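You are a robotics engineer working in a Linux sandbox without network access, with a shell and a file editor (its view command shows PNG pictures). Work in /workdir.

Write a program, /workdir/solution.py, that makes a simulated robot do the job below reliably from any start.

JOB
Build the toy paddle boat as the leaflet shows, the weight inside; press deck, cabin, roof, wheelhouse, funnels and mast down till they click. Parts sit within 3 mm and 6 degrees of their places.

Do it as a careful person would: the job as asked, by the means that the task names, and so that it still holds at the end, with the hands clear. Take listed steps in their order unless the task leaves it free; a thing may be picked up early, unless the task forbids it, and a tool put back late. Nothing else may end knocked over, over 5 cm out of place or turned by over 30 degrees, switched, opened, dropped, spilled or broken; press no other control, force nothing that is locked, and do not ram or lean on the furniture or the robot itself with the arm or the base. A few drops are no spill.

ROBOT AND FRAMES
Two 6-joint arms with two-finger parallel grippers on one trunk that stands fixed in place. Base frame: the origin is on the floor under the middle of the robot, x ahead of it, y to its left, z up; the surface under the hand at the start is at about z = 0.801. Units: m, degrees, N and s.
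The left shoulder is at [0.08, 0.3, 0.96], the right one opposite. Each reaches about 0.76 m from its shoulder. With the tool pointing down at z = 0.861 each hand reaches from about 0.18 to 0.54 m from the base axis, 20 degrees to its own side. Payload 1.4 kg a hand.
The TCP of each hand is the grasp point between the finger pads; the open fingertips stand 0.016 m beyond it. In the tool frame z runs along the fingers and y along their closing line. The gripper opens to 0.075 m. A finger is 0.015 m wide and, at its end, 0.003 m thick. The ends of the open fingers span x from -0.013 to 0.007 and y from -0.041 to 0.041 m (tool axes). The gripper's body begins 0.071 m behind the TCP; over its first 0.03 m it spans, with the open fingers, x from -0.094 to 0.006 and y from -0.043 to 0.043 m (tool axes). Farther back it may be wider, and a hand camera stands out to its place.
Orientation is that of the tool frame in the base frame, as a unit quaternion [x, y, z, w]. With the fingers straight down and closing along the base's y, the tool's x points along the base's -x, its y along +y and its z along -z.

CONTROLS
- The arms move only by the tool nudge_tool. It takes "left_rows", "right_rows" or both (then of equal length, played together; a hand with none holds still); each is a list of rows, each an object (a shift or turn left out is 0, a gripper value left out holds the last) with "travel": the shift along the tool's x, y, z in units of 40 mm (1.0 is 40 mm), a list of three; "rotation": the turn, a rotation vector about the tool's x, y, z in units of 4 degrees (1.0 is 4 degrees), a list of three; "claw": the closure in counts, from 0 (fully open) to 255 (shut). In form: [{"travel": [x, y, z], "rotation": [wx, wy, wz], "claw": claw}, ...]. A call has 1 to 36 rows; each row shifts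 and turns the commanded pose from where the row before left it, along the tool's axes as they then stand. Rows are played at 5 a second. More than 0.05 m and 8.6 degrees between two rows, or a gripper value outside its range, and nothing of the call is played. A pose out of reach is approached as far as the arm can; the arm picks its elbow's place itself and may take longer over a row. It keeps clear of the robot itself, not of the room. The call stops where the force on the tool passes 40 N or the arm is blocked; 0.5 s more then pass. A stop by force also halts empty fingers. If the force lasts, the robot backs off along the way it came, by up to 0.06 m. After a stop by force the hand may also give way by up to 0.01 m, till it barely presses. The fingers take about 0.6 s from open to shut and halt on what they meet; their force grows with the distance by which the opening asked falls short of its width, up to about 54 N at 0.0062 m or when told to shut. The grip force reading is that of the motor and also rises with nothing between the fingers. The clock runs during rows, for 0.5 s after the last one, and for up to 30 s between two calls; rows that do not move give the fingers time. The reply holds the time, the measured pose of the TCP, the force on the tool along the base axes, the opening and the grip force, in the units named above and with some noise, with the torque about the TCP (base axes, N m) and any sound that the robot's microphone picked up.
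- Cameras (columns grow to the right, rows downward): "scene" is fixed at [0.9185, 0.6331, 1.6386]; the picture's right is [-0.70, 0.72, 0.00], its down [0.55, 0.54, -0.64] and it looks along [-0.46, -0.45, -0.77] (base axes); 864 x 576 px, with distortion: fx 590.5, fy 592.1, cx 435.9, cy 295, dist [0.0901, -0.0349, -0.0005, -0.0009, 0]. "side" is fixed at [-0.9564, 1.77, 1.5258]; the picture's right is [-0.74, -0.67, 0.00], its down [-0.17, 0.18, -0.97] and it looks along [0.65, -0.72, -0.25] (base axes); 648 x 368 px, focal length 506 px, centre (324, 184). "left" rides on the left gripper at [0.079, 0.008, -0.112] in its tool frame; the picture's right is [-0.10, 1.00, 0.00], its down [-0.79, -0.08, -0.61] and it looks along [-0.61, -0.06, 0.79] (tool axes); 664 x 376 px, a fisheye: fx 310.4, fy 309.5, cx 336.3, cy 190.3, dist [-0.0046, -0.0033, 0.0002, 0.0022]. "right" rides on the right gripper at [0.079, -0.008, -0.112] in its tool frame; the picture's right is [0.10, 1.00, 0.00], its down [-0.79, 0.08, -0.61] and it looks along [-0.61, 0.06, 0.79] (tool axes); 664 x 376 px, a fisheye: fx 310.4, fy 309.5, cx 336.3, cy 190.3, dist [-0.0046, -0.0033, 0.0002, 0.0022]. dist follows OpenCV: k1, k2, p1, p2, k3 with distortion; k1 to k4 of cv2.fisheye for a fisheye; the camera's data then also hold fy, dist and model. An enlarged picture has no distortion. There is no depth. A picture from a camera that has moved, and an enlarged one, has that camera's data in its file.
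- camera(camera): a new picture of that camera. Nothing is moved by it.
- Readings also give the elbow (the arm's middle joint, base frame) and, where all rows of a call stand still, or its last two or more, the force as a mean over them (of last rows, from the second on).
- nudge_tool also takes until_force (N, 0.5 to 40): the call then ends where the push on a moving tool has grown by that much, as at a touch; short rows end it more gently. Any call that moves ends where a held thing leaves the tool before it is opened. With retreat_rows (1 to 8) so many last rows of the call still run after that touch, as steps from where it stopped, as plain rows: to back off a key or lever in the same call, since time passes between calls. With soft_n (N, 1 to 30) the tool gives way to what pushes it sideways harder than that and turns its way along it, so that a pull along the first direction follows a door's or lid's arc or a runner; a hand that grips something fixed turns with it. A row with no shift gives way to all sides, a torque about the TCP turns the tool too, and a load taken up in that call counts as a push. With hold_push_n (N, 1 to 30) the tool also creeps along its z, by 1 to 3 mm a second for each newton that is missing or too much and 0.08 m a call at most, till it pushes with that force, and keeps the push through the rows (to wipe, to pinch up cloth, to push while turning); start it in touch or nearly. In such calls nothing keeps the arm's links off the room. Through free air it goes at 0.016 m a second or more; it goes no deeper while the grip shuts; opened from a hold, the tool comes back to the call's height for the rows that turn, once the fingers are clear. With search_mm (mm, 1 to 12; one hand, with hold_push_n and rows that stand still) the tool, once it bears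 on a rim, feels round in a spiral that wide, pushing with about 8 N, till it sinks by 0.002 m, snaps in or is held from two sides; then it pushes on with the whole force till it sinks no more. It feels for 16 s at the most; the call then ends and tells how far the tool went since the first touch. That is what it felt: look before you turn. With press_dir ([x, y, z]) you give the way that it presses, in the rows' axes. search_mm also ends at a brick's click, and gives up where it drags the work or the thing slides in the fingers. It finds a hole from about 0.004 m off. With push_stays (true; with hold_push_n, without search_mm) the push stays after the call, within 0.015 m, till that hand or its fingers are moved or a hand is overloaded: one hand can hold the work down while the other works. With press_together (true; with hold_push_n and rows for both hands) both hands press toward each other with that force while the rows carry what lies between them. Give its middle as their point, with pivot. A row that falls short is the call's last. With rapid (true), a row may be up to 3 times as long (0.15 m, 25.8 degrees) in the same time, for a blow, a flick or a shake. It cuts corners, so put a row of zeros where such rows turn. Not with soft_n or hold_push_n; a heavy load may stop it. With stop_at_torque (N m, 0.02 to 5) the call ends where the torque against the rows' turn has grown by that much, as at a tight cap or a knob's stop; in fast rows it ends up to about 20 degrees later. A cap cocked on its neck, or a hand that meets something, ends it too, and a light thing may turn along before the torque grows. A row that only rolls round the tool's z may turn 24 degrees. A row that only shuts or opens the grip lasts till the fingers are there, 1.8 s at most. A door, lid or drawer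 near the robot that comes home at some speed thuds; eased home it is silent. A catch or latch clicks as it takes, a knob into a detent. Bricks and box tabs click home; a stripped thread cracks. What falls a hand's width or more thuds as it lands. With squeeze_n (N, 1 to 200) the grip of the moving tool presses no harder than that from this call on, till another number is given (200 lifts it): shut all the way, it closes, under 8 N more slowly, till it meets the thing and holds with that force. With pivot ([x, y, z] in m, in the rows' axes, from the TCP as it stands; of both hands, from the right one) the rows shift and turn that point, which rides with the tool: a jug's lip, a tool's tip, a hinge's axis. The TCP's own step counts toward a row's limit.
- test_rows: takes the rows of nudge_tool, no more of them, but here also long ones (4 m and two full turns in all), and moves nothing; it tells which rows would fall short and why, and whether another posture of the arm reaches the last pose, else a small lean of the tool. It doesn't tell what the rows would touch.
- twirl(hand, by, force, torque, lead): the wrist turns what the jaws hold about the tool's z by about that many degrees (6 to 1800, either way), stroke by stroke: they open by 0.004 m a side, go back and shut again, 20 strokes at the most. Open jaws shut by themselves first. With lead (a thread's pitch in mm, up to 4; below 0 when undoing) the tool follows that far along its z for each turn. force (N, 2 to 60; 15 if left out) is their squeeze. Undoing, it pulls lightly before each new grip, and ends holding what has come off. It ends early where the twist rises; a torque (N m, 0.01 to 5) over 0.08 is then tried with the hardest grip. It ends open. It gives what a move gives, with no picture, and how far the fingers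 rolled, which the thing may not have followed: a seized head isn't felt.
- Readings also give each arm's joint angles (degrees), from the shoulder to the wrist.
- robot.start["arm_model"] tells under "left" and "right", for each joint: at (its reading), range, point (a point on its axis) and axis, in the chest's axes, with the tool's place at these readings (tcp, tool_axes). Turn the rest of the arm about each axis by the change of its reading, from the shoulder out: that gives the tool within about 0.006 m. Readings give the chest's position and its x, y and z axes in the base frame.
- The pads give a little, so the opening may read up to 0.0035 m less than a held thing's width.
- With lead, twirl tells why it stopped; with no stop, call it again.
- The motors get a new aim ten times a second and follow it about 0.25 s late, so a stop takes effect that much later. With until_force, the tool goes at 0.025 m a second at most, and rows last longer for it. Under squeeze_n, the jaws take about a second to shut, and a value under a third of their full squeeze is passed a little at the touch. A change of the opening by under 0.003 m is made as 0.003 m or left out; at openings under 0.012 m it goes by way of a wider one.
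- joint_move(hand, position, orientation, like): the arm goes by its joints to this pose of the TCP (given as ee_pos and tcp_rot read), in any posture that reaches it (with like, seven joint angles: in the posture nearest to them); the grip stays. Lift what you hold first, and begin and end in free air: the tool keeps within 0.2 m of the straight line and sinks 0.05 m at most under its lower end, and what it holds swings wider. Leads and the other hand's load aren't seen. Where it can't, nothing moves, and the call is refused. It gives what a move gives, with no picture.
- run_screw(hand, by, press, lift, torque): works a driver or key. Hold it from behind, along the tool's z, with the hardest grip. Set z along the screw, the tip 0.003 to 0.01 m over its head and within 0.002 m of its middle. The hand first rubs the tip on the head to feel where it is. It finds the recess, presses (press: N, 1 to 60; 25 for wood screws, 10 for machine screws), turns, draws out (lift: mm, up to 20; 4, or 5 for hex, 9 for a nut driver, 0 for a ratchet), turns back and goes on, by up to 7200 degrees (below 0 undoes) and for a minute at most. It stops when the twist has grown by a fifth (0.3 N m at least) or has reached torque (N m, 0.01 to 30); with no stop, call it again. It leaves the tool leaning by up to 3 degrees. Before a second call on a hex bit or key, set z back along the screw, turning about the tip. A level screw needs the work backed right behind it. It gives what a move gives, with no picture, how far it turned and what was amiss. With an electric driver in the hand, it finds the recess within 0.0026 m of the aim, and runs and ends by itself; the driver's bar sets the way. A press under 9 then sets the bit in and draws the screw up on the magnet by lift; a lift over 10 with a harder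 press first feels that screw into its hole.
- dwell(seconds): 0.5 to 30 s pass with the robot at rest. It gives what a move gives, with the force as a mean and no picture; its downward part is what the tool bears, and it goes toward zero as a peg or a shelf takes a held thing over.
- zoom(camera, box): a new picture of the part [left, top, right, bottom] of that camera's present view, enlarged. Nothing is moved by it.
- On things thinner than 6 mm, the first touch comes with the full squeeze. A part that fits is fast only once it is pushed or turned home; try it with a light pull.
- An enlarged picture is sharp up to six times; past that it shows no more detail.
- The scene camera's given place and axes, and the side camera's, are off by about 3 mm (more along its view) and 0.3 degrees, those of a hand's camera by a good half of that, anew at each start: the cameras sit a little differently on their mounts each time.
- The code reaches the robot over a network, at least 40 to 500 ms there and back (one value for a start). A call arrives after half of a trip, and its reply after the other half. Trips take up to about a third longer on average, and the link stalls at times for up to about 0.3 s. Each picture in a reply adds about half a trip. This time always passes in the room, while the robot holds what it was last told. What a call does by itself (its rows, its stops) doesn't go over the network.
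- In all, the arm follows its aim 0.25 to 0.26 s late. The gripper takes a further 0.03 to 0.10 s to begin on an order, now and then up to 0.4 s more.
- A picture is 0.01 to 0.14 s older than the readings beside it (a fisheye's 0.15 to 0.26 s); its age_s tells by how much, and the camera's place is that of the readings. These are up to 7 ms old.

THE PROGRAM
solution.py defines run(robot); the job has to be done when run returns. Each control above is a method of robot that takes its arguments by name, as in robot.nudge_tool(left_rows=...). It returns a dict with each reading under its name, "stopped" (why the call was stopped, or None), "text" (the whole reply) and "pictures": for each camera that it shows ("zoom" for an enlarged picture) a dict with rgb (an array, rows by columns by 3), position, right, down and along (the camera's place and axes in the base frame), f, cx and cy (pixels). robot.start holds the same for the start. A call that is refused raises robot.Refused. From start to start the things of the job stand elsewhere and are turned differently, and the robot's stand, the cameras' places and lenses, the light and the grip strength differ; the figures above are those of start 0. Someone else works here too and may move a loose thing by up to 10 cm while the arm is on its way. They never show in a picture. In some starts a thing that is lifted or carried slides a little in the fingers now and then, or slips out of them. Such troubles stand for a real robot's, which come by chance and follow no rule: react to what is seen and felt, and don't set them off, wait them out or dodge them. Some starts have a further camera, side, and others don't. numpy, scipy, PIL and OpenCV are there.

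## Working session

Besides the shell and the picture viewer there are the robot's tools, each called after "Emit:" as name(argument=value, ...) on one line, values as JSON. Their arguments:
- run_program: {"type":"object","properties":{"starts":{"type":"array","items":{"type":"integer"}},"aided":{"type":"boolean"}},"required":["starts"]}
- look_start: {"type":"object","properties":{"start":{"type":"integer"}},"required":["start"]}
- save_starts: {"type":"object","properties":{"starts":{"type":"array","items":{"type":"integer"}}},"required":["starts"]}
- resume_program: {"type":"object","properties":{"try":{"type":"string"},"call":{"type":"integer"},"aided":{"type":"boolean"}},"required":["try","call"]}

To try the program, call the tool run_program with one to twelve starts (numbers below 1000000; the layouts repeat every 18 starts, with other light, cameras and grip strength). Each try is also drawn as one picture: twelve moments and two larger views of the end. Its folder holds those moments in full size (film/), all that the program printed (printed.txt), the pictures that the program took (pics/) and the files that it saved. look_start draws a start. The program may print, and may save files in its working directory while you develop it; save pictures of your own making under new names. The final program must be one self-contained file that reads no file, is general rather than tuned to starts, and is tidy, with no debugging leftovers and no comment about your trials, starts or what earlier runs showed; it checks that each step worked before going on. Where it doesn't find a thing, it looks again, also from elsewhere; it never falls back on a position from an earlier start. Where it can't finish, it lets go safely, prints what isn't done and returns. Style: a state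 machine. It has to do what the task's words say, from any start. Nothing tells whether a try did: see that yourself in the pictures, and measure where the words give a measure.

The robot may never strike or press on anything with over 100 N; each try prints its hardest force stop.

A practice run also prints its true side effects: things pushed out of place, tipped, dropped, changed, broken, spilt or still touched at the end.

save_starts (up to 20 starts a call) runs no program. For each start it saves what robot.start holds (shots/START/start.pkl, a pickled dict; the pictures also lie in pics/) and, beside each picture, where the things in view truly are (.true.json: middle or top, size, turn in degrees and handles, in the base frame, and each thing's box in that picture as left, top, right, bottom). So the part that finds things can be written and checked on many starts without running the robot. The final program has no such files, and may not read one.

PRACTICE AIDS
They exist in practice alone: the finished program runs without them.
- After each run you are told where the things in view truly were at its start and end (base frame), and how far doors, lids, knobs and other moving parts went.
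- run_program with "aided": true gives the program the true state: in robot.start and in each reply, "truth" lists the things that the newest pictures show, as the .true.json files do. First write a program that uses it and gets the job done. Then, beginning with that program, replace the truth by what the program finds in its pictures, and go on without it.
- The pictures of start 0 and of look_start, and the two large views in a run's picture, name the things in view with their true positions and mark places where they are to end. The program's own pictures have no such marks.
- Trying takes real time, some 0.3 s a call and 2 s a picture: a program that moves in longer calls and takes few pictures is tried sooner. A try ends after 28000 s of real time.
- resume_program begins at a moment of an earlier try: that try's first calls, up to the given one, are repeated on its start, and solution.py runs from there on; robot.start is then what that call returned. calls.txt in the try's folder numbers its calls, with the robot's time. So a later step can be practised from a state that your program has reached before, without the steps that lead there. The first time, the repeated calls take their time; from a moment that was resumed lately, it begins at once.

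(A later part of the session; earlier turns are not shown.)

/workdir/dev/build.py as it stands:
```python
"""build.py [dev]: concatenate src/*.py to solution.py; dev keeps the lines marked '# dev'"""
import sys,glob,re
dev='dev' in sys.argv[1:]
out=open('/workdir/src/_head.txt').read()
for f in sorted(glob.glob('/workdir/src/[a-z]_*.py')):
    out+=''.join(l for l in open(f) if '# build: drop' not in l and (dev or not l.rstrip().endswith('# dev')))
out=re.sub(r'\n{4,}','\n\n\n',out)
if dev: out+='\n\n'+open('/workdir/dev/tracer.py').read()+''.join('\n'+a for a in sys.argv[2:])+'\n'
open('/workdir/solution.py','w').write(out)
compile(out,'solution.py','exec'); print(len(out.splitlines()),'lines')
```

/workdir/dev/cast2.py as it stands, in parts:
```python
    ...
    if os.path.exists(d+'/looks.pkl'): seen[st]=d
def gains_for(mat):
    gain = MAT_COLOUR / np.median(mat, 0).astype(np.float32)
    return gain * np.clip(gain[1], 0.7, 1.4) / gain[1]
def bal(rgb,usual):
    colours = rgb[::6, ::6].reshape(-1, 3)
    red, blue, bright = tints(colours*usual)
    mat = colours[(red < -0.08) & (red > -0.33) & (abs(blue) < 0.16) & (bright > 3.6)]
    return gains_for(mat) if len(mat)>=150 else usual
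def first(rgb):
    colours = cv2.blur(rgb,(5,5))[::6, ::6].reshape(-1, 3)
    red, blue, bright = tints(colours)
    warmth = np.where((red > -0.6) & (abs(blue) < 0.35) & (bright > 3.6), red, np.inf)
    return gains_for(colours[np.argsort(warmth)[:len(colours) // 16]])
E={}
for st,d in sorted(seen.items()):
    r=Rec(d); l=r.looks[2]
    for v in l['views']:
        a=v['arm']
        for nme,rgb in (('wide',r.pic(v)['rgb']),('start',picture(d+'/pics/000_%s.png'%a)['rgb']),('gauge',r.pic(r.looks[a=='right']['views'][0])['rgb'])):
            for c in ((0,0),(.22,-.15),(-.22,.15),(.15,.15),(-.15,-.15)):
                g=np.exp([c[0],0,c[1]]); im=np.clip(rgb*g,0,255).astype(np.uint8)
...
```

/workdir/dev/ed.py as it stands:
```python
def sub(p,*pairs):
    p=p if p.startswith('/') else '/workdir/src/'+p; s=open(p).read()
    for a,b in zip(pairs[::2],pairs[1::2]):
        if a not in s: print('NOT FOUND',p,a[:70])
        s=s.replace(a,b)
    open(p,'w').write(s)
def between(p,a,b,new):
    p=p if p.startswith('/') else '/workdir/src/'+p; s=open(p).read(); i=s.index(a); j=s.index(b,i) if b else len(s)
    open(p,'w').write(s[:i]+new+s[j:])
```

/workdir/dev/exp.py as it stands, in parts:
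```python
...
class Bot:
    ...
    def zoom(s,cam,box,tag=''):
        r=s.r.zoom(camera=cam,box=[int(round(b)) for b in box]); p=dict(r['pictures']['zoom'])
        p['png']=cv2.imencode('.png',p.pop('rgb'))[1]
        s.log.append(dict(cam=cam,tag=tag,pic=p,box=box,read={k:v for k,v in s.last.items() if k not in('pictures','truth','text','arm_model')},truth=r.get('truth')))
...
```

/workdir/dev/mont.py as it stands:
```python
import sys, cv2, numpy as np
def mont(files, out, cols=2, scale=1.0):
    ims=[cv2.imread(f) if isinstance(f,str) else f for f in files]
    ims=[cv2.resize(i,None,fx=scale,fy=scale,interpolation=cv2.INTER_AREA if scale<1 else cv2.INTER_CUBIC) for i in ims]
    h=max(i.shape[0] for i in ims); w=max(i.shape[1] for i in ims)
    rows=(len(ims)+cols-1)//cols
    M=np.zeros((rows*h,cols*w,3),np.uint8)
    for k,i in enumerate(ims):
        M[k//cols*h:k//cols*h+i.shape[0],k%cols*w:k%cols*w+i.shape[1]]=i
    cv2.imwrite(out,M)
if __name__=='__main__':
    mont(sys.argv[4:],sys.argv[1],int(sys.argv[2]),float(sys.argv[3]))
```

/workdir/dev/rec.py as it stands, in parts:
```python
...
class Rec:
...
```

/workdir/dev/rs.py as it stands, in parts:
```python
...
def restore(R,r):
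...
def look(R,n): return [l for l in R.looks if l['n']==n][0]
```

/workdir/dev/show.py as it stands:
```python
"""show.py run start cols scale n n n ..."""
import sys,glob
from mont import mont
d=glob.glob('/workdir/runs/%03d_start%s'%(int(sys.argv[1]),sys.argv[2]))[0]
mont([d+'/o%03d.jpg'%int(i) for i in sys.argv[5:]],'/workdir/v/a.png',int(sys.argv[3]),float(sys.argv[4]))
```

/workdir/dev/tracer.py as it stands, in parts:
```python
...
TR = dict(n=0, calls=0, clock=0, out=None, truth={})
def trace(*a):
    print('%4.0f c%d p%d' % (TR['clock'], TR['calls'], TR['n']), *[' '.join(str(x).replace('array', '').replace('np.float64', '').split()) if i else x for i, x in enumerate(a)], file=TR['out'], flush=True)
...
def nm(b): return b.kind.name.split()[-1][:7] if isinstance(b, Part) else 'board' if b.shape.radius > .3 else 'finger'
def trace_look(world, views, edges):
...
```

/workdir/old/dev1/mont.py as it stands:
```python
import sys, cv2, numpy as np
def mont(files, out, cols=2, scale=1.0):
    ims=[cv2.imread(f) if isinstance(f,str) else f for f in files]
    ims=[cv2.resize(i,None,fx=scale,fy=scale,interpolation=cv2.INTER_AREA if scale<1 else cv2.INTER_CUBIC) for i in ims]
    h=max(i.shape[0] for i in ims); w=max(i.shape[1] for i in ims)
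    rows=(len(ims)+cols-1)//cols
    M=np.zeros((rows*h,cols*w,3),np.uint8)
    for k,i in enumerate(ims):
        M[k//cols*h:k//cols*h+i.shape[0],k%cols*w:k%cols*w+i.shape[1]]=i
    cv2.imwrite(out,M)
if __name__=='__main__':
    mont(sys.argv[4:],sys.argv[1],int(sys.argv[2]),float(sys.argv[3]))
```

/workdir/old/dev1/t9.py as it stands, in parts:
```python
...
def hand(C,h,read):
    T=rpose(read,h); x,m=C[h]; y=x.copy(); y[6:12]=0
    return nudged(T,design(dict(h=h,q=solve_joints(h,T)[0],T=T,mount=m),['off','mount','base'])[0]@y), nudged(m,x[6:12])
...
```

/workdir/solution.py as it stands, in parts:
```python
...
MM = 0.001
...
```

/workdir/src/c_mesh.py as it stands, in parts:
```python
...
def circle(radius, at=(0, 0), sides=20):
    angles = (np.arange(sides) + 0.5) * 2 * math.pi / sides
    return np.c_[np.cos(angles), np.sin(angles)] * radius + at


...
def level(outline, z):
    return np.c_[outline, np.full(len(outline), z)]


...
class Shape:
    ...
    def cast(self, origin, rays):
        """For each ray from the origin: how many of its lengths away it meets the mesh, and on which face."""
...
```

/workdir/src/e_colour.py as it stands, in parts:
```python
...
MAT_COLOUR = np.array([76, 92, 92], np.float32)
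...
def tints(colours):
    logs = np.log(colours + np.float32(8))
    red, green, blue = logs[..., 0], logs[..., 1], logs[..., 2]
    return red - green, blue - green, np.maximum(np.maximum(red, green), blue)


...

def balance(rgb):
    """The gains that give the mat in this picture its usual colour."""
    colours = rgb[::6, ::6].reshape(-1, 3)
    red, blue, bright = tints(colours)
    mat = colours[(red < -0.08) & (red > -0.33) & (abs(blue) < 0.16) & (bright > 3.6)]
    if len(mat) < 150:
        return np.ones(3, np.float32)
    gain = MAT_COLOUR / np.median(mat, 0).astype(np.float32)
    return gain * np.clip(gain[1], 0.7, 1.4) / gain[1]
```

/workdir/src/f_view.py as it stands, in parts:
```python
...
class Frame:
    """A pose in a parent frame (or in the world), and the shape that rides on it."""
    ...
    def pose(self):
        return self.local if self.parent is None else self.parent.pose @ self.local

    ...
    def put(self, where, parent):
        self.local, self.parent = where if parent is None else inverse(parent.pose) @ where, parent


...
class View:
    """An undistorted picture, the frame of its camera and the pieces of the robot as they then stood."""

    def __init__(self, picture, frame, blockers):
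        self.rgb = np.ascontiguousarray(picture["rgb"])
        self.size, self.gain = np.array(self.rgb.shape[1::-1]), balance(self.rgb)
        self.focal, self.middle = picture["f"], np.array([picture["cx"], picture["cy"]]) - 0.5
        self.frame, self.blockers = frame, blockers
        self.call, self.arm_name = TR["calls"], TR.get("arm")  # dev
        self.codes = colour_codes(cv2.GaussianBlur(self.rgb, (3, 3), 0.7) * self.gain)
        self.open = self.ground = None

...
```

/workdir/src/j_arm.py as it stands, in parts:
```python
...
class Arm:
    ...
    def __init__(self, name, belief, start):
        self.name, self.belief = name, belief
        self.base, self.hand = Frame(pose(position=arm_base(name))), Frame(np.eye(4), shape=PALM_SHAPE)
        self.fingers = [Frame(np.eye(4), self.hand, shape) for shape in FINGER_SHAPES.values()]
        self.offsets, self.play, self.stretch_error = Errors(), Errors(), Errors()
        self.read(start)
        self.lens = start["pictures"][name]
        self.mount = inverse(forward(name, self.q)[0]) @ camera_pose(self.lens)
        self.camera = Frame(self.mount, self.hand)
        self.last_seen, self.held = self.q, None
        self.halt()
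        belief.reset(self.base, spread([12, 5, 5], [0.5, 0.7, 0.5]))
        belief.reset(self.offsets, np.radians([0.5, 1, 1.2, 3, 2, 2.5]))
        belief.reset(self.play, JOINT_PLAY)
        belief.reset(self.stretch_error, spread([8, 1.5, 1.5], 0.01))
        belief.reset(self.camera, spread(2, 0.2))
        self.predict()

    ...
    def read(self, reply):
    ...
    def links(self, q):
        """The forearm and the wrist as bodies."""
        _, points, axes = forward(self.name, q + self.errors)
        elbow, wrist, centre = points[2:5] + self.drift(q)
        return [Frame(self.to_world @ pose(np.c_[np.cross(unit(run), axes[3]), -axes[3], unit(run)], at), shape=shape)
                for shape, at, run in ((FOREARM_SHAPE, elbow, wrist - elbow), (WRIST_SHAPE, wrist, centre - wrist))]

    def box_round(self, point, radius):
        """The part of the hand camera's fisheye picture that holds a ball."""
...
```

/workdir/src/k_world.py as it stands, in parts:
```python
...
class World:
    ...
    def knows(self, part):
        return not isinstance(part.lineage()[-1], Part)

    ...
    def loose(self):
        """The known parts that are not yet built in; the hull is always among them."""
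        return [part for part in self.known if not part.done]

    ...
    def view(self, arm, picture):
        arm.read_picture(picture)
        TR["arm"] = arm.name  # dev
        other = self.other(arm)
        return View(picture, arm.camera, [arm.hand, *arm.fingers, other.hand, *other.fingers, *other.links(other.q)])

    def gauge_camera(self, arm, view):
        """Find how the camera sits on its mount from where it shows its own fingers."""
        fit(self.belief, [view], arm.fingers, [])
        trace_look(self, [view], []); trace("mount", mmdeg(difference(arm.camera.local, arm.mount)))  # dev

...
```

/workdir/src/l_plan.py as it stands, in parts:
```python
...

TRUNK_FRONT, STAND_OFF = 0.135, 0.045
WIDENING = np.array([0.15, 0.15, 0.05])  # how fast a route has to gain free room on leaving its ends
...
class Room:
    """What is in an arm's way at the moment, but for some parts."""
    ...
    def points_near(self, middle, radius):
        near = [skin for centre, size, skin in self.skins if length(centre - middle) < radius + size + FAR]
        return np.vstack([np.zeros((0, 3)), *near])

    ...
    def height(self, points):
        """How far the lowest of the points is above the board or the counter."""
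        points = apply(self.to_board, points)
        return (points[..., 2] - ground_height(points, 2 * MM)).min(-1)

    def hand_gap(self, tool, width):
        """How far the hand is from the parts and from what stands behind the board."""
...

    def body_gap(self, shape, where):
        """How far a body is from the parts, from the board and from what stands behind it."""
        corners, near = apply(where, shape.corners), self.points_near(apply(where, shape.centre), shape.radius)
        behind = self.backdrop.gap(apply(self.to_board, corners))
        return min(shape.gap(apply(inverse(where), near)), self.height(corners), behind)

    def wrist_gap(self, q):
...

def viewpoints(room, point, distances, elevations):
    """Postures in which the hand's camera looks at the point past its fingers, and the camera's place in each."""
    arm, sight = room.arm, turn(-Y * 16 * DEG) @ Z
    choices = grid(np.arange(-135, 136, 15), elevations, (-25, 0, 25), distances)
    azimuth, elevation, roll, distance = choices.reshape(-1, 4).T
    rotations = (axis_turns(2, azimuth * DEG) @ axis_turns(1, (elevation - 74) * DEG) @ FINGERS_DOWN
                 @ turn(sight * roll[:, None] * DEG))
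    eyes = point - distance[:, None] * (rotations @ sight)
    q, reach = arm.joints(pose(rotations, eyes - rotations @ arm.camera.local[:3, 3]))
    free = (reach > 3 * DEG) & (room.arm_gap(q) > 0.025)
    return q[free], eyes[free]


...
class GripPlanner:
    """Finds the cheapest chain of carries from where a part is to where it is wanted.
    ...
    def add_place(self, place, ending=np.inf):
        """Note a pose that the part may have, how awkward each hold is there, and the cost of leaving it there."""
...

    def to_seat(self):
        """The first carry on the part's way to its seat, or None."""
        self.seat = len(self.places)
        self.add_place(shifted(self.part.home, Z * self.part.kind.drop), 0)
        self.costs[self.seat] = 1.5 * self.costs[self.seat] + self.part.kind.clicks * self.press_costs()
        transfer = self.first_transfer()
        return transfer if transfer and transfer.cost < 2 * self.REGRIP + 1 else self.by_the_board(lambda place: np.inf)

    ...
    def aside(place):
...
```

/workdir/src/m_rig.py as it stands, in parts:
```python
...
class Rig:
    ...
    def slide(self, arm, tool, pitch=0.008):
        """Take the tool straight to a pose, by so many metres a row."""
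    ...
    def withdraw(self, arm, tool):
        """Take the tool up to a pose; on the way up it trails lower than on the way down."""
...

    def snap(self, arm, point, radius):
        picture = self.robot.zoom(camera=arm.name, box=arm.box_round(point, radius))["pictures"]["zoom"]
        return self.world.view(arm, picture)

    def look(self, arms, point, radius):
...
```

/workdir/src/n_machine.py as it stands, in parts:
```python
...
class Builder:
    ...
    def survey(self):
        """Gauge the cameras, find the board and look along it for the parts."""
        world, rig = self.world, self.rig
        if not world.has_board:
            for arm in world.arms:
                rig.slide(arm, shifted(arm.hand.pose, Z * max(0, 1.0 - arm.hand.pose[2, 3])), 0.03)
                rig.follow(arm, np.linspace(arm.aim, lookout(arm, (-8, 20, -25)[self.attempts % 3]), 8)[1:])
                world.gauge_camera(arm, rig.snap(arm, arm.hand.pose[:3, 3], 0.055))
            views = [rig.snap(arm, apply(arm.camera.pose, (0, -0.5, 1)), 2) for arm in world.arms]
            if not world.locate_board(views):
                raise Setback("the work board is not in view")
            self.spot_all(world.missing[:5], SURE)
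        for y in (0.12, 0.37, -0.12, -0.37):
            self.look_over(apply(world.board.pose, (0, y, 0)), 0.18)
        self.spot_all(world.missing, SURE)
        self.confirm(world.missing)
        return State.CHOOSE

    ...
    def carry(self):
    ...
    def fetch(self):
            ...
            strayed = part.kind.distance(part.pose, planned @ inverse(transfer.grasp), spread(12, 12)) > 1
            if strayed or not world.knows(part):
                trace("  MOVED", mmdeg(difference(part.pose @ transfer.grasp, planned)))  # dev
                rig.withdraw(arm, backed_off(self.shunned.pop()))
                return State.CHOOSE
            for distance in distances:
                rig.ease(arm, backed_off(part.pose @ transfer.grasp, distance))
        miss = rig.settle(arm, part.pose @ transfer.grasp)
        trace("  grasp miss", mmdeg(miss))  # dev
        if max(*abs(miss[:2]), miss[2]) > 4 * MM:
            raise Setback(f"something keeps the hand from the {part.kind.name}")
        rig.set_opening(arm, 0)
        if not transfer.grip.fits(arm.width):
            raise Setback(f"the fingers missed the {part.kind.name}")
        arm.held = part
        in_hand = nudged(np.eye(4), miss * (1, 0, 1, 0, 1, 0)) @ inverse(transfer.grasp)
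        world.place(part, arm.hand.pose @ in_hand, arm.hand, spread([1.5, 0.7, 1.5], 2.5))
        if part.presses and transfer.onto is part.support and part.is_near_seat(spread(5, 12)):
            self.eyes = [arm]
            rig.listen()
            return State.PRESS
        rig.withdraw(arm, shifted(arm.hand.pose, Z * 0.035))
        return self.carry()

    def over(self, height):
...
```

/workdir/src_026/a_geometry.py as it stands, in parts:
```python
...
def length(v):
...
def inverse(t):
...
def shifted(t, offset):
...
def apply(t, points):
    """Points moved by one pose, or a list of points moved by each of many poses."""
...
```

View /workdir/v/a.png

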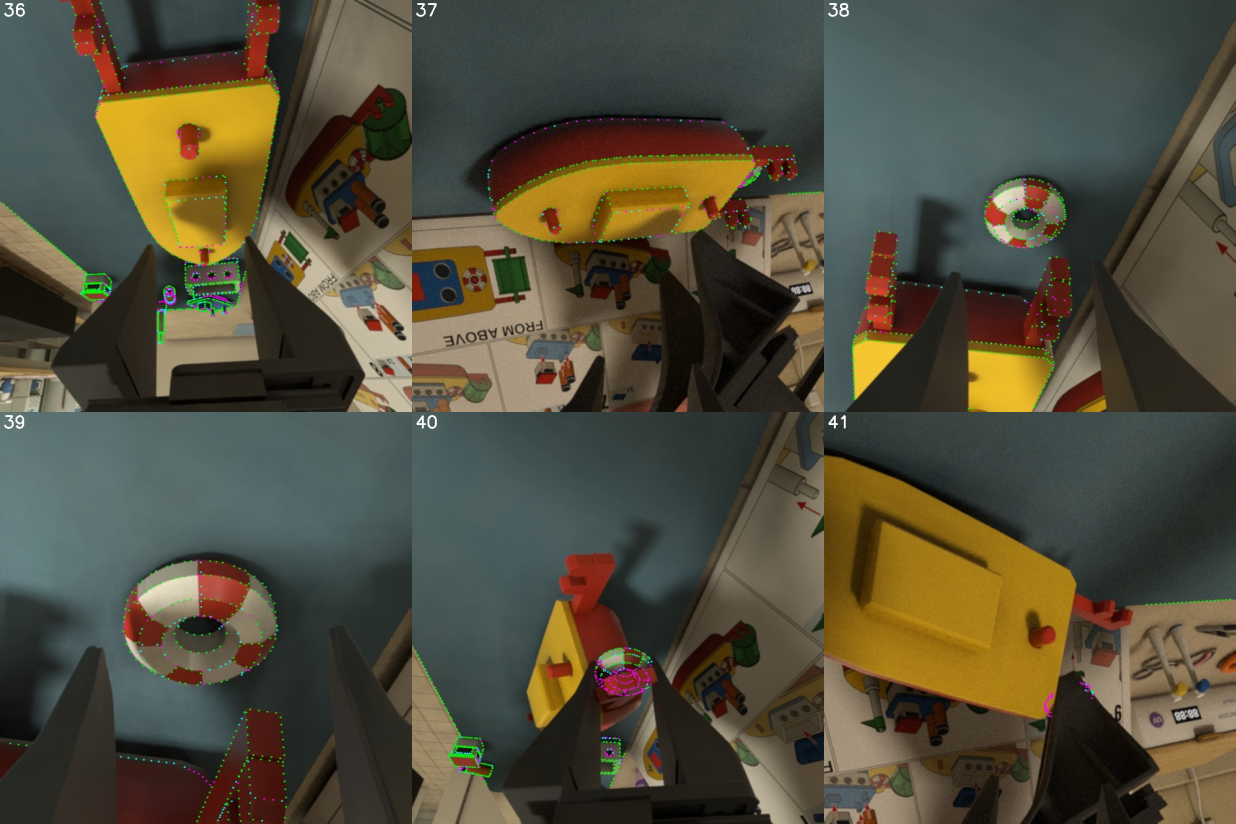

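```bash
cd /workdir; cp -r src src_027; cat dev/ed.py; cat > /tmp/e.py <<'E'
import sys; sys.path.insert(0,'/workdir/dev'); from ed import *
s=open('/workdir/src/e_colour.py').read()
s=s[:s.index('def balance(rgb):')]+'''def gains_for(mat):
    gain = MAT_COLOUR / np.median(mat, 0).astype(np.float32)
    return gain * np.clip(gain[1], 0.7, 1.4) / gain[1]


def balance(rgb, usual):
    """The gains that give the mat in this picture its proper colour; the camera's usual gains if it shows no mat."""
    colours = rgb[::6, ::6].reshape(-1, 3)
    red, blue, bright = tints(colours * usual)
    mat = colours[(red < -0.08) & (red > -0.33) & (abs(blue) < 0.16) & (bright > 3.6)]
    return gains_for(mat) if len(mat) >= 150 else usual


def usual_balance(rgb):
    """A camera's gains whatever its colour cast, from a wide view, in which the mat is the least red of pale things."""
    colours = cv2.blur(rgb, (5, 5))[::6, ::6].reshape(-1, 3)
    red, blue, bright = tints(colours)
    redness = np.where((red > -0.6) & (abs(blue) < 0.35) & (bright > 3.6), red, np.inf)
    return balance(rgb, gains_for(colours[np.argsort(redness)[:len(colours) // 16]]))
'''
open('/workdir/src/e_colour.py','w').write(s)
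sub('f_view.py','def __init__(self, picture, frame, blockers):','def __init__(self, picture, usual_gain, frame, blockers):','balance(self.rgb)','balance(self.rgb, usual_gain)')
sub('j_arm.py','''        self.camera = Frame(self.mount, self.hand)
''','''        self.camera, self.colour_gain = Frame(self.mount, self.hand), np.ones(3, np.float32)
''')
sub('k_world.py','''        return View(picture, arm.camera, [arm.hand, *arm.fingers, other.hand, *other.fingers, *other.links(other.q)])
''','''        blockers = [arm.hand, *arm.fingers, other.hand, *other.fingers, *other.links(other.q)]
        return View(picture, arm.colour_gain, arm.camera, blockers)
''')
sub('m_rig.py','''    def snap(self, arm, point, radius):
        picture = self.robot.zoom(camera=arm.name, box=arm.box_round(point, radius))["pictures"]["zoom"]
        return self.world.view(arm, picture)
''','''    def zoom(self, arm, point, radius):
        return self.robot.zoom(camera=arm.name, box=arm.box_round(point, radius))["pictures"]["zoom"]

    def snap(self, arm, point, radius):
        return self.world.view(arm, self.zoom(arm, point, radius))

    def overview(self, arm):
        """The widest view, which also tells the camera's colour cast."""
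        picture = self.zoom(arm, apply(arm.camera.pose, (0, -0.5, 1)), 2)
        arm.colour_gain = usual_balance(np.ascontiguousarray(picture["rgb"]))
        return self.world.view(arm, picture)
''')
sub('n_machine.py','''                world.gauge_camera(arm, rig.snap(arm, arm.hand.pose[:3, 3], 0.055))
            views = [rig.snap(arm, apply(arm.camera.pose, (0, -0.5, 1)), 2) for arm in world.arms]
''','''            views = [rig.overview(arm) for arm in world.arms]
            trace_look(world, views, [])  # dev
            for arm in world.arms:
                world.gauge_camera(arm, rig.snap(arm, arm.hand.pose[:3, 3], 0.055))
            TR["again"] = 4  # dev
''',
'''        rig.withdraw(arm, shifted(arm.hand.pose, Z * 0.035))
        return self.carry()
''','''        aside = way_out(Room(world, arm))
        if aside.any():
            trace("  ASIDE", aside / MM)  # dev
            rig.slide(arm, shifted(arm.hand.pose, aside + Z * MM), 0.003)
        rig.withdraw(arm, shifted(arm.hand.pose, Z * LIFT))
        return self.carry()
''')
sub('l_plan.py','TRUNK_FRONT, STAND_OFF = 0.135, 0.045','TRUNK_FRONT, STAND_OFF, LIFT = 0.135, 0.045, 0.035',
'''    def body_gap(self, shape, where):
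        """How far a body is from the parts, from the board and from what stands behind it."""
        corners, near = apply(where, shape.corners), self.points_near(apply(where, shape.centre), shape.radius)
        behind = self.backdrop.gap(apply(self.to_board, corners))
        return min(shape.gap(apply(inverse(where), near)), self.height(corners), behind)
''','''    def parts_gap(self, shape, where):
        return shape.gap(apply(inverse(where), self.points_near(apply(where, shape.centre), shape.radius)))

    def body_gap(self, shape, where):
        """How far a body is from the parts, from the board and from what stands behind it."""
        corners = apply(where, shape.corners)
        return min(self.parts_gap(shape, where), self.height(corners), self.backdrop.gap(apply(self.to_board, corners)))
''',
'''def viewpoints(room,''','''def way_out(room):
    """The level shift that draws a gripped part from under whatever overhangs it; zero if it can be lifted at once."""
    arm = room.arm

    def gap(shift):
        return min(room.parts_gap(arm.held.shape, shifted(arm.held.pose, shift)),
                   room.hand_gap(shifted(arm.hand.pose, shift), arm.width))

    def merit(aside):
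        rubs = max(least - gap(aside * share) for share in (0.2, 0.4, 0.6, 0.8, 1))
        return min(7 * MM, *map(gap, aside + rises)) - 4 * max(rubs, 0) - 0.08 * length(aside)

    rises, least = Z * np.linspace(0, LIFT, 10)[1:, None], min(gap(np.zeros(3)), 2 * MM) - MM
    if min(map(gap, rises)) > least:
        return np.zeros(3)
    ways = [level(circle(radius * MM, sides=12), 0) for radius in (10, 20, 35)]
    return max(np.vstack([np.zeros(3), *ways]), key=merit)


def viewpoints(room,''',
'''        self.seat = len(self.places)
        self.add_place(shifted(self.part.home, Z * self.part.kind.drop), 0)
''','''        self.seat = len(self.places)
        self.add_place(shifted(self.part.home, Z * self.part.kind.drop), 4 * self.REGRIP * self.in_the_way())
''',
'''    def to_seat(self):''','''    def in_the_way(self):
        """How many loose parts lie where this one has to sit."""
        others = [other for other in self.world.loose[1:] if other in self.rooms[0].bodies]
        return sum(self.part.shape.gap(apply(inverse(self.part.home) @ other.pose, other.shape.skin)) < 2 * MM
                   for other in others)

    def to_seat(self):''')
E
python /tmp/e.py; sed -n 1,30p dev/tracer.py | head -12; cat dev/rs.py dev/t15.py; grep -n "def gap" -A14 src/c_mesh.py; grep -n "def circle" -A4 src/*.py; grep -n "def level" -A4 src/*.py
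```

```text
def sub(p,*pairs):
    p=p if p.startswith('/') else '/workdir/src/'+p; s=open(p).read()
    for a,b in zip(pairs[::2],pairs[1::2]):
        if a not in s: print('NOT FOUND',p,a[:70])
        s=s.replace(a,b)
    open(p,'w').write(s)
def between(p,a,b,new):
    p=p if p.startswith('/') else '/workdir/src/'+p; s=open(p).read(); i=s.index(a); j=s.index(b,i) if b else len(s)
    open(p,'w').write(s[:i]+new+s[j:])
# ---- development tracing ----
import sys, time, pickle, traceback, os
np.set_printoptions(precision=1, suppress=True, linewidth=200)
TR = dict(n=0, calls=0, clock=0, out=None, truth={})
def trace(*a):
    print('%4.0f c%d p%d' % (TR['clock'], TR['calls'], TR['n']), *[' '.join(str(x).replace('array', '').replace('np.float64', '').split()) if i else x for i, x in enumerate(a)], file=TR['out'], flush=True)
def mmdeg(d): return np.r_[d[:3] / MM, d[3:] / DEG]
def nm(b): return b.kind.name.split()[-1][:7] if isinstance(b, Part) else 'board' if b.shape.radius > .3 else 'finger'
def trace_look(world, views, edges):
    for view in views:
        TR['n'] += 1
        im = view.rgb[:, :, ::-1].copy()
"""restore a World from a record"""
from rec import *
def restore(R,r):
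    w=World(R.start())
    for a,d in zip(w.arms,r['arms']):
        a.q,a.width=d['q'],d['width']; a.base.local,a.offsets.local,a.play.local,a.camera.local,a.hand.local=d['base'],d['offsets'],d['play'],d['camera'],d['hand']; a.stretch_error.local=d.get('stretch_error',np.zeros(6)); a.halt(); a.last_seen=a.q
        for way,f in zip(FINGER_SHAPES,a.fingers): f.local=pose(position=way*Y*a.width/2)
        for f in (a.base,a.offsets,a.camera): w.belief.reset(f,spread(.01,.01))
    w.board.local=r['board']; w.belief.reset(w.board,spread(.01,.01))
    for p,(nme,where,done,held) in zip(w.parts,r['parts']):
        if where is None: continue
        arm=min(w.arms,key=lambda a:length(a.hand.pose[:3,3]-where[:3,3]))
        w.place(p,where,arm.hand if held else p.support if done else w.board,spread(1,1)); p.done=done
        if held: arm.held=p
    return w
def look(R,n): return [l for l in R.looks if l['n']==n][0]
# plan the whole job on the fitted layouts
from old import *
from l_plan import *
F=pickle.load(open('/workdir/data/fits.pkl','rb'))
def layout(s):
    import rw,os
    for run in range(90,11,-1):
        d='/workdir/runs/%03d_start%d/out.txt'%(run,s)
        if os.path.exists(d) and 'FETCH' in open(d).read():
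            return rw.restore(run,s,int([l for l in open(d) if 'FETCH' in l][0].split()[2][1:])+1)
    w=World(pickle.load(open(f'/workdir/shots/{s}/start.pkl','rb'))); P=list(F[s]['parts'])
    w.board.local=[p for p in P if p['k']=='board'][0]['pose']
    for part in w.parts:
        k=[i for i,p in enumerate(P) if p['k']==part.kind.name.split()[-1]]
        if not k: continue
        T=P.pop(k[0])['pose']
        if part.kind is WHEEL: T=T@pose(turn(X*90*DEG),(0,0,.022))
        if part.kind is WEIGHT and s==17 or part.kind is FLAG and s==10: T=shifted(T,Z*.001)@part.kind.rests[1]
        part.put(T,w.board)
    return w
def say(g):
    c,ch=g.result
    return ' %s %.1f:'%(g.part.kind.name.split()[-1][:6],c-4*len(ch)/2)+'+'.join('LR'[a[1]]+'w%.0f/%.0f>%.0f'%(g.grips[a[2]].width/MM,*[math.degrees(math.acos(min(1,-(g.places[x[0]]@g.tools[x[2],x[3]])[2,2]))) for x in (a,b)]) for a,b in zip(ch[::2],ch[1::2]))
if __name__=='__main__':
  t0=time.time(); print({k.name:len(grips_of(k)) for k in EASIEST_FIRST},time.time()-t0)
  for s in map(int,sys.argv[1:]):
    w=layout(s); line='d%.2f'%min(length((w.hull.pose[:3,3]-arm_base(n))[:2]) for n in SIDE)
    for part in w.parts[1:]:
        if part.parent:
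            t0=time.time(); g=GripPlanner(w,part,[]); t=g.to_seat(); dt=time.time()-t0
            if not t or t.cost>6.5 or dt>2: line+=say(g)+(' (%.0fs %d)'%(dt,len(g.openings)))*(dt>2)
        part.local,part.parent=part.seat,part.support
    print(s,line,flush=True)
164:    def gap(self, points):
165-        """Roughly how far the nearest of the points is from the shape; below zero inside it."""
166-        low, high = self.corners.min(0) - FAR, self.corners.max(0) + FAR
167-        points = points[((points > low) & (points < high)).all(1)].astype(np.float32)
168-        planes, starts = self.planes
169-        heights = planes[:, :3] @ points.T + planes[:, 3:]
170-        return float(min(piece.max(0).min(initial=FAR) for piece in np.split(heights, starts[1:])))
171-
172-    def cast(self, origin, rays):
173-        """For each ray from the origin: how many of its lengths away it meets the mesh, and on which face."""
174-        depth, face = np.full(len(rays), np.inf), np.zeros(len(rays), int)
175-        towards = self.centre - origin
176-        near = np.arange(len(rays))
177-        if length(towards) > self.radius:
178-            near = np.flatnonzero(unit(rays) @ towards > math.sqrt(towards @ towards - self.radius**2))
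src/c_mesh.py:22:def circle(radius, at=(0, 0), sides=20):
src/c_mesh.py-23-    angles = (np.arange(sides) + 0.5) * 2 * math.pi / sides
src/c_mesh.py-24-    return np.c_[np.cos(angles), np.sin(angles)] * radius + at
src/c_mesh.py-25-
src/c_mesh.py-26-
src/c_mesh.py:36:def level(outline, z):
src/c_mesh.py-37-    return np.c_[outline, np.full(len(outline), z)]
src/c_mesh.py-38-
src/c_mesh.py-39-
src/c_mesh.py-40-def walls(rings, paint):
```

```bash
cd /workdir; cat > /tmp/e.py <<'E'
import sys; sys.path.insert(0,'/workdir/dev'); from ed import *
sub('n_machine.py','''            TR["again"] = 4  # dev
''','')
sub('/workdir/dev/tracer.py','''def trace_look(world, views, edges):
    for view in views:
        TR['n'] += 1
''','''def trace_look(world, views, edges):
    if hasattr(views[0], 'traced'): return
    for view in views:
        TR['n'] += 1; view.traced = True
''')
E
python /tmp/e.py; cd dev; cat > t50.py <<'E'
from rs import *
import re
for key in sys.argv[1:]:
    run,st=map(int,key.split(':')); R=Rec(run,st); L=open(R.d+'/out.txt').read().split('\n'); out=''
    for i,l in enumerate(L):
        if 'grasp miss' not in l: continue
        n=int(l.split()[2][1:]); name=[x for x in L[:i] if 'PLAN' in x][-1].split()[4]
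        w=restore(R,look(R,n))
        if not w.knows(w.hull): continue
        cands=[p for p in w.parts if nm(p)==name and not p.done and w.knows(p)]
        part=min(cands,key=lambda p:min(length(p.centre-a.hand.pose[:3,3]) for a in w.arms))
        if part is w.hull: continue
        g=GripPlanner(w,part,[]); t=g.to_seat()
        if g.in_the_way(): out+=' INWAY %s'%name
        if not t: out+=' noplan %s'%name; continue
        arm=t.arm; arm.hand.local=part.pose@t.grasp; arm.width=t.grip.width; arm.held=part; part.put(part.pose,arm.hand)
        t0=time.time(); a=way_out(Room(w,arm)); dt=time.time()-t0
        if a.any() or dt>.3: out+=' %s p%d %s %.1fs'%(name,n,a/MM,dt)
    print(key,out,flush=True)
E
timeout 550 ./both t50.py 27:84 26:57 26:66 26:67 26:70 25:54 25:55 25:56 25:58 25:59 25:60 25:61 25:62 25:63 25:64 25:65 25:68 26:69 26:71 27:74
```

```text
Traceback (most recent call last):
  File "/workdir/dev/t50.py", line 4, in <module>
    run,st=map(int,key.split(':')); R=Rec(run,st); L=open(R.d+'/out.txt').read().split('\n'); out=''
    ^^^^^^
ValueError: not enough values to unpack (expected 2, got 1)
Traceback (most recent call last):
  File "/workdir/dev/t50.py", line 4, in <module>
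    run,st=map(int,key.split(':')); R=Rec(run,st); L=open(R.d+'/out.txt').read().split('\n'); out=''
    ^^^^^^
ValueError: not enough values to unpack (expected 2, got 1)
```

```bash
cd /workdir/dev; cat both; (timeout 550 python t50.py 27:84 26:57 26:66 26:67 26:70 25:54 25:55 25:56 25:58 > /tmp/a.txt 2>&1 &  timeout 550 python t50.py 25:59 25:60 25:61 25:62 25:63 25:64 25:65 25:68 26:69 26:71 27:74 > /tmp/b.txt 2>&1; wait); cat /tmp/a.txt /tmp/b.txt
```

```text
#!/bin/bash
s=$1; shift; cd /workdir/dev; (timeout 550 python $s 0 "$@" > /tmp/o0 2>&1 &  timeout 550 python $s 1 "$@" > /tmp/o1 2>&1; wait); cat /tmp/o0 /tmp/o1
27:84  ring p39 [-9.06 33.81  0.  ] 0.4s
26:57  noplan flag
26:66 
26:67  ring p43 [0. 0. 0.] 0.4s
26:70 
25:54 
25:55 
25:56 
25:58 
25:59 
25:60 
25:61 
25:62 
25:63  flag p133 [33.81  9.06  0.  ] 0.6s
25:64 
25:65 
25:68 
26:69 
26:71 
27:74 
```

```bash
cd /workdir/dev; timeout 100 python show.py 25 63 3 0.6 132 133; cat > /tmp/t.py <<'E'
import sys; sys.path.insert(0,'/workdir/dev')
from rs import *
for run,st,n,k in ((25,63,133,-1),(27,84,39,3)):
    R=Rec(run,st); w=restore(R,look(R,n)); part=w.parts[k]
    g=GripPlanner(w,part,[]); t=g.to_seat(); print(nm(part),(inverse(w.board.pose)@part.pose)[:3,3]/MM)
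    arm=t.arm; arm.hand.local=part.pose@t.grasp; arm.width=t.grip.width; arm.held=part; part.put(part.pose,arm.hand); room=Room(w,arm)
    print(arm.hand.pose)
    for h in range(0,36,4): print(h,'%.1f %.1f'%(room.parts_gap(part.shape,shifted(part.pose,Z*h*MM))/MM,room.hand_gap(shifted(arm.hand.pose,Z*h*MM),arm.width)/MM),end=' | ')
E
timeout 100 python /tmp/t.py
```

```text
flag [  0.76 -72.62 104.53]
[[ 0.06 -1.   -0.    0.48]
 [-1.   -0.06 -0.   -0.25]
 [ 0.    0.   -1.    0.92]
 [ 0.    0.    0.    1.  ]]
0 -4.4 0.9 | 4 -4.3 0.9 | 8 -5.5 3.7 | 12 -5.5 3.7 | 16 -3.1 3.9 | 20 0.9 3.7 | 24 4.8 4.0 | 28 7.3 5.2 | 32 10.5 8.5 | ring [ 75.57 122.26   0.77]
[[-0.31  0.95  0.08  0.48]
 [ 0.92  0.32 -0.24  0.08]
 [-0.25 -0.   -0.97  0.82]
 [ 0.    0.    0.    1.  ]]
0 14.2 0.7 | 4 10.2 0.6 | 8 6.2 0.5 | 12 2.2 0.4 | 16 -1.8 0.2 | 20 -4.9 0.1 | 24 -4.6 0.1 | 28 -4.2 0.1 | 32 -4.5 0.5 | 
```

View /workdir/v/a.png

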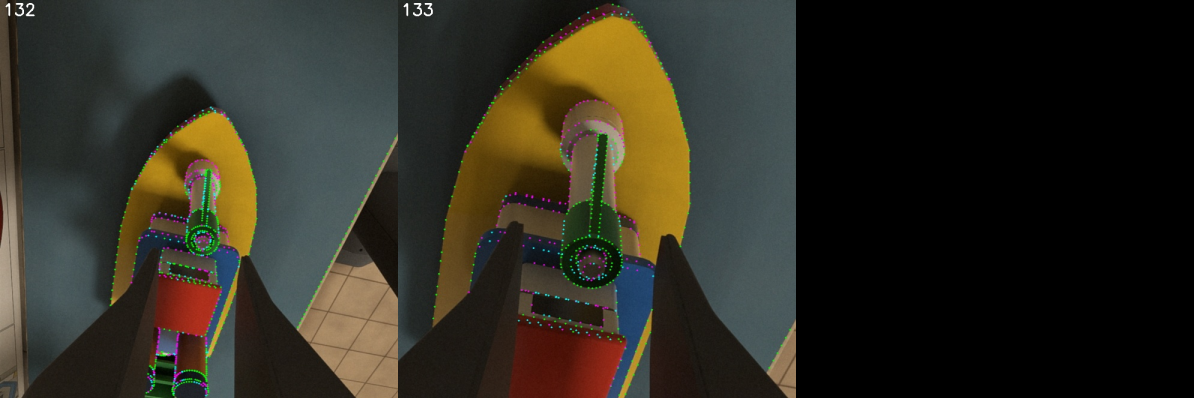

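```bash
cd /workdir; cat > /tmp/e.py <<'E'
import sys; sys.path.insert(0,'/workdir/dev'); from ed import *
between('l_plan.py','def way_out(room):','def viewpoints(','''def way_out(room):
    """The shift along the ground that draws a gripped part from under whatever overhangs it; mostly zero."""
    arm, corners = room.arm, apply(room.arm.held.pose, room.arm.held.shape.corners)

    def gap(shift):
        return min(room.parts_gap(arm.held.shape, shifted(arm.held.pose, shift)),
                   room.hand_gap(shifted(arm.hand.pose, shift), arm.width))

    def merit(aside):
        rubs = [least - gap(aside * share) for share in (0.2, 0.4, 0.6, 0.8, 1)]
        step_up = room.height(corners) - room.height(corners + aside)
        return min(7 * MM, *map(gap, aside + rises)) - 4 * max(*rubs, step_up, 0) - 0.08 * length(aside)

    rises, least = Z * np.linspace(0, LIFT, 10)[1:, None], min(gap(np.zeros(3)), 2 * MM) - MM
    if room.height(corners) > 4 * MM or min(map(gap, rises)) > least:
        return np.zeros(3)
    ways = [level(circle(radius * MM, sides=12), 0) for radius in (10, 20, 35)]
    return max(np.vstack([np.zeros(3), *ways]), key=merit)


''')
E
python /tmp/e.py; cd dev; timeout 200 python t50.py 27:84 25:63; cd ..; python dev/build.py dev
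```

```text
27:84  ring p39 [ 9.06 33.81  0.  ] 0.4s
25:63 
2672 lines
```

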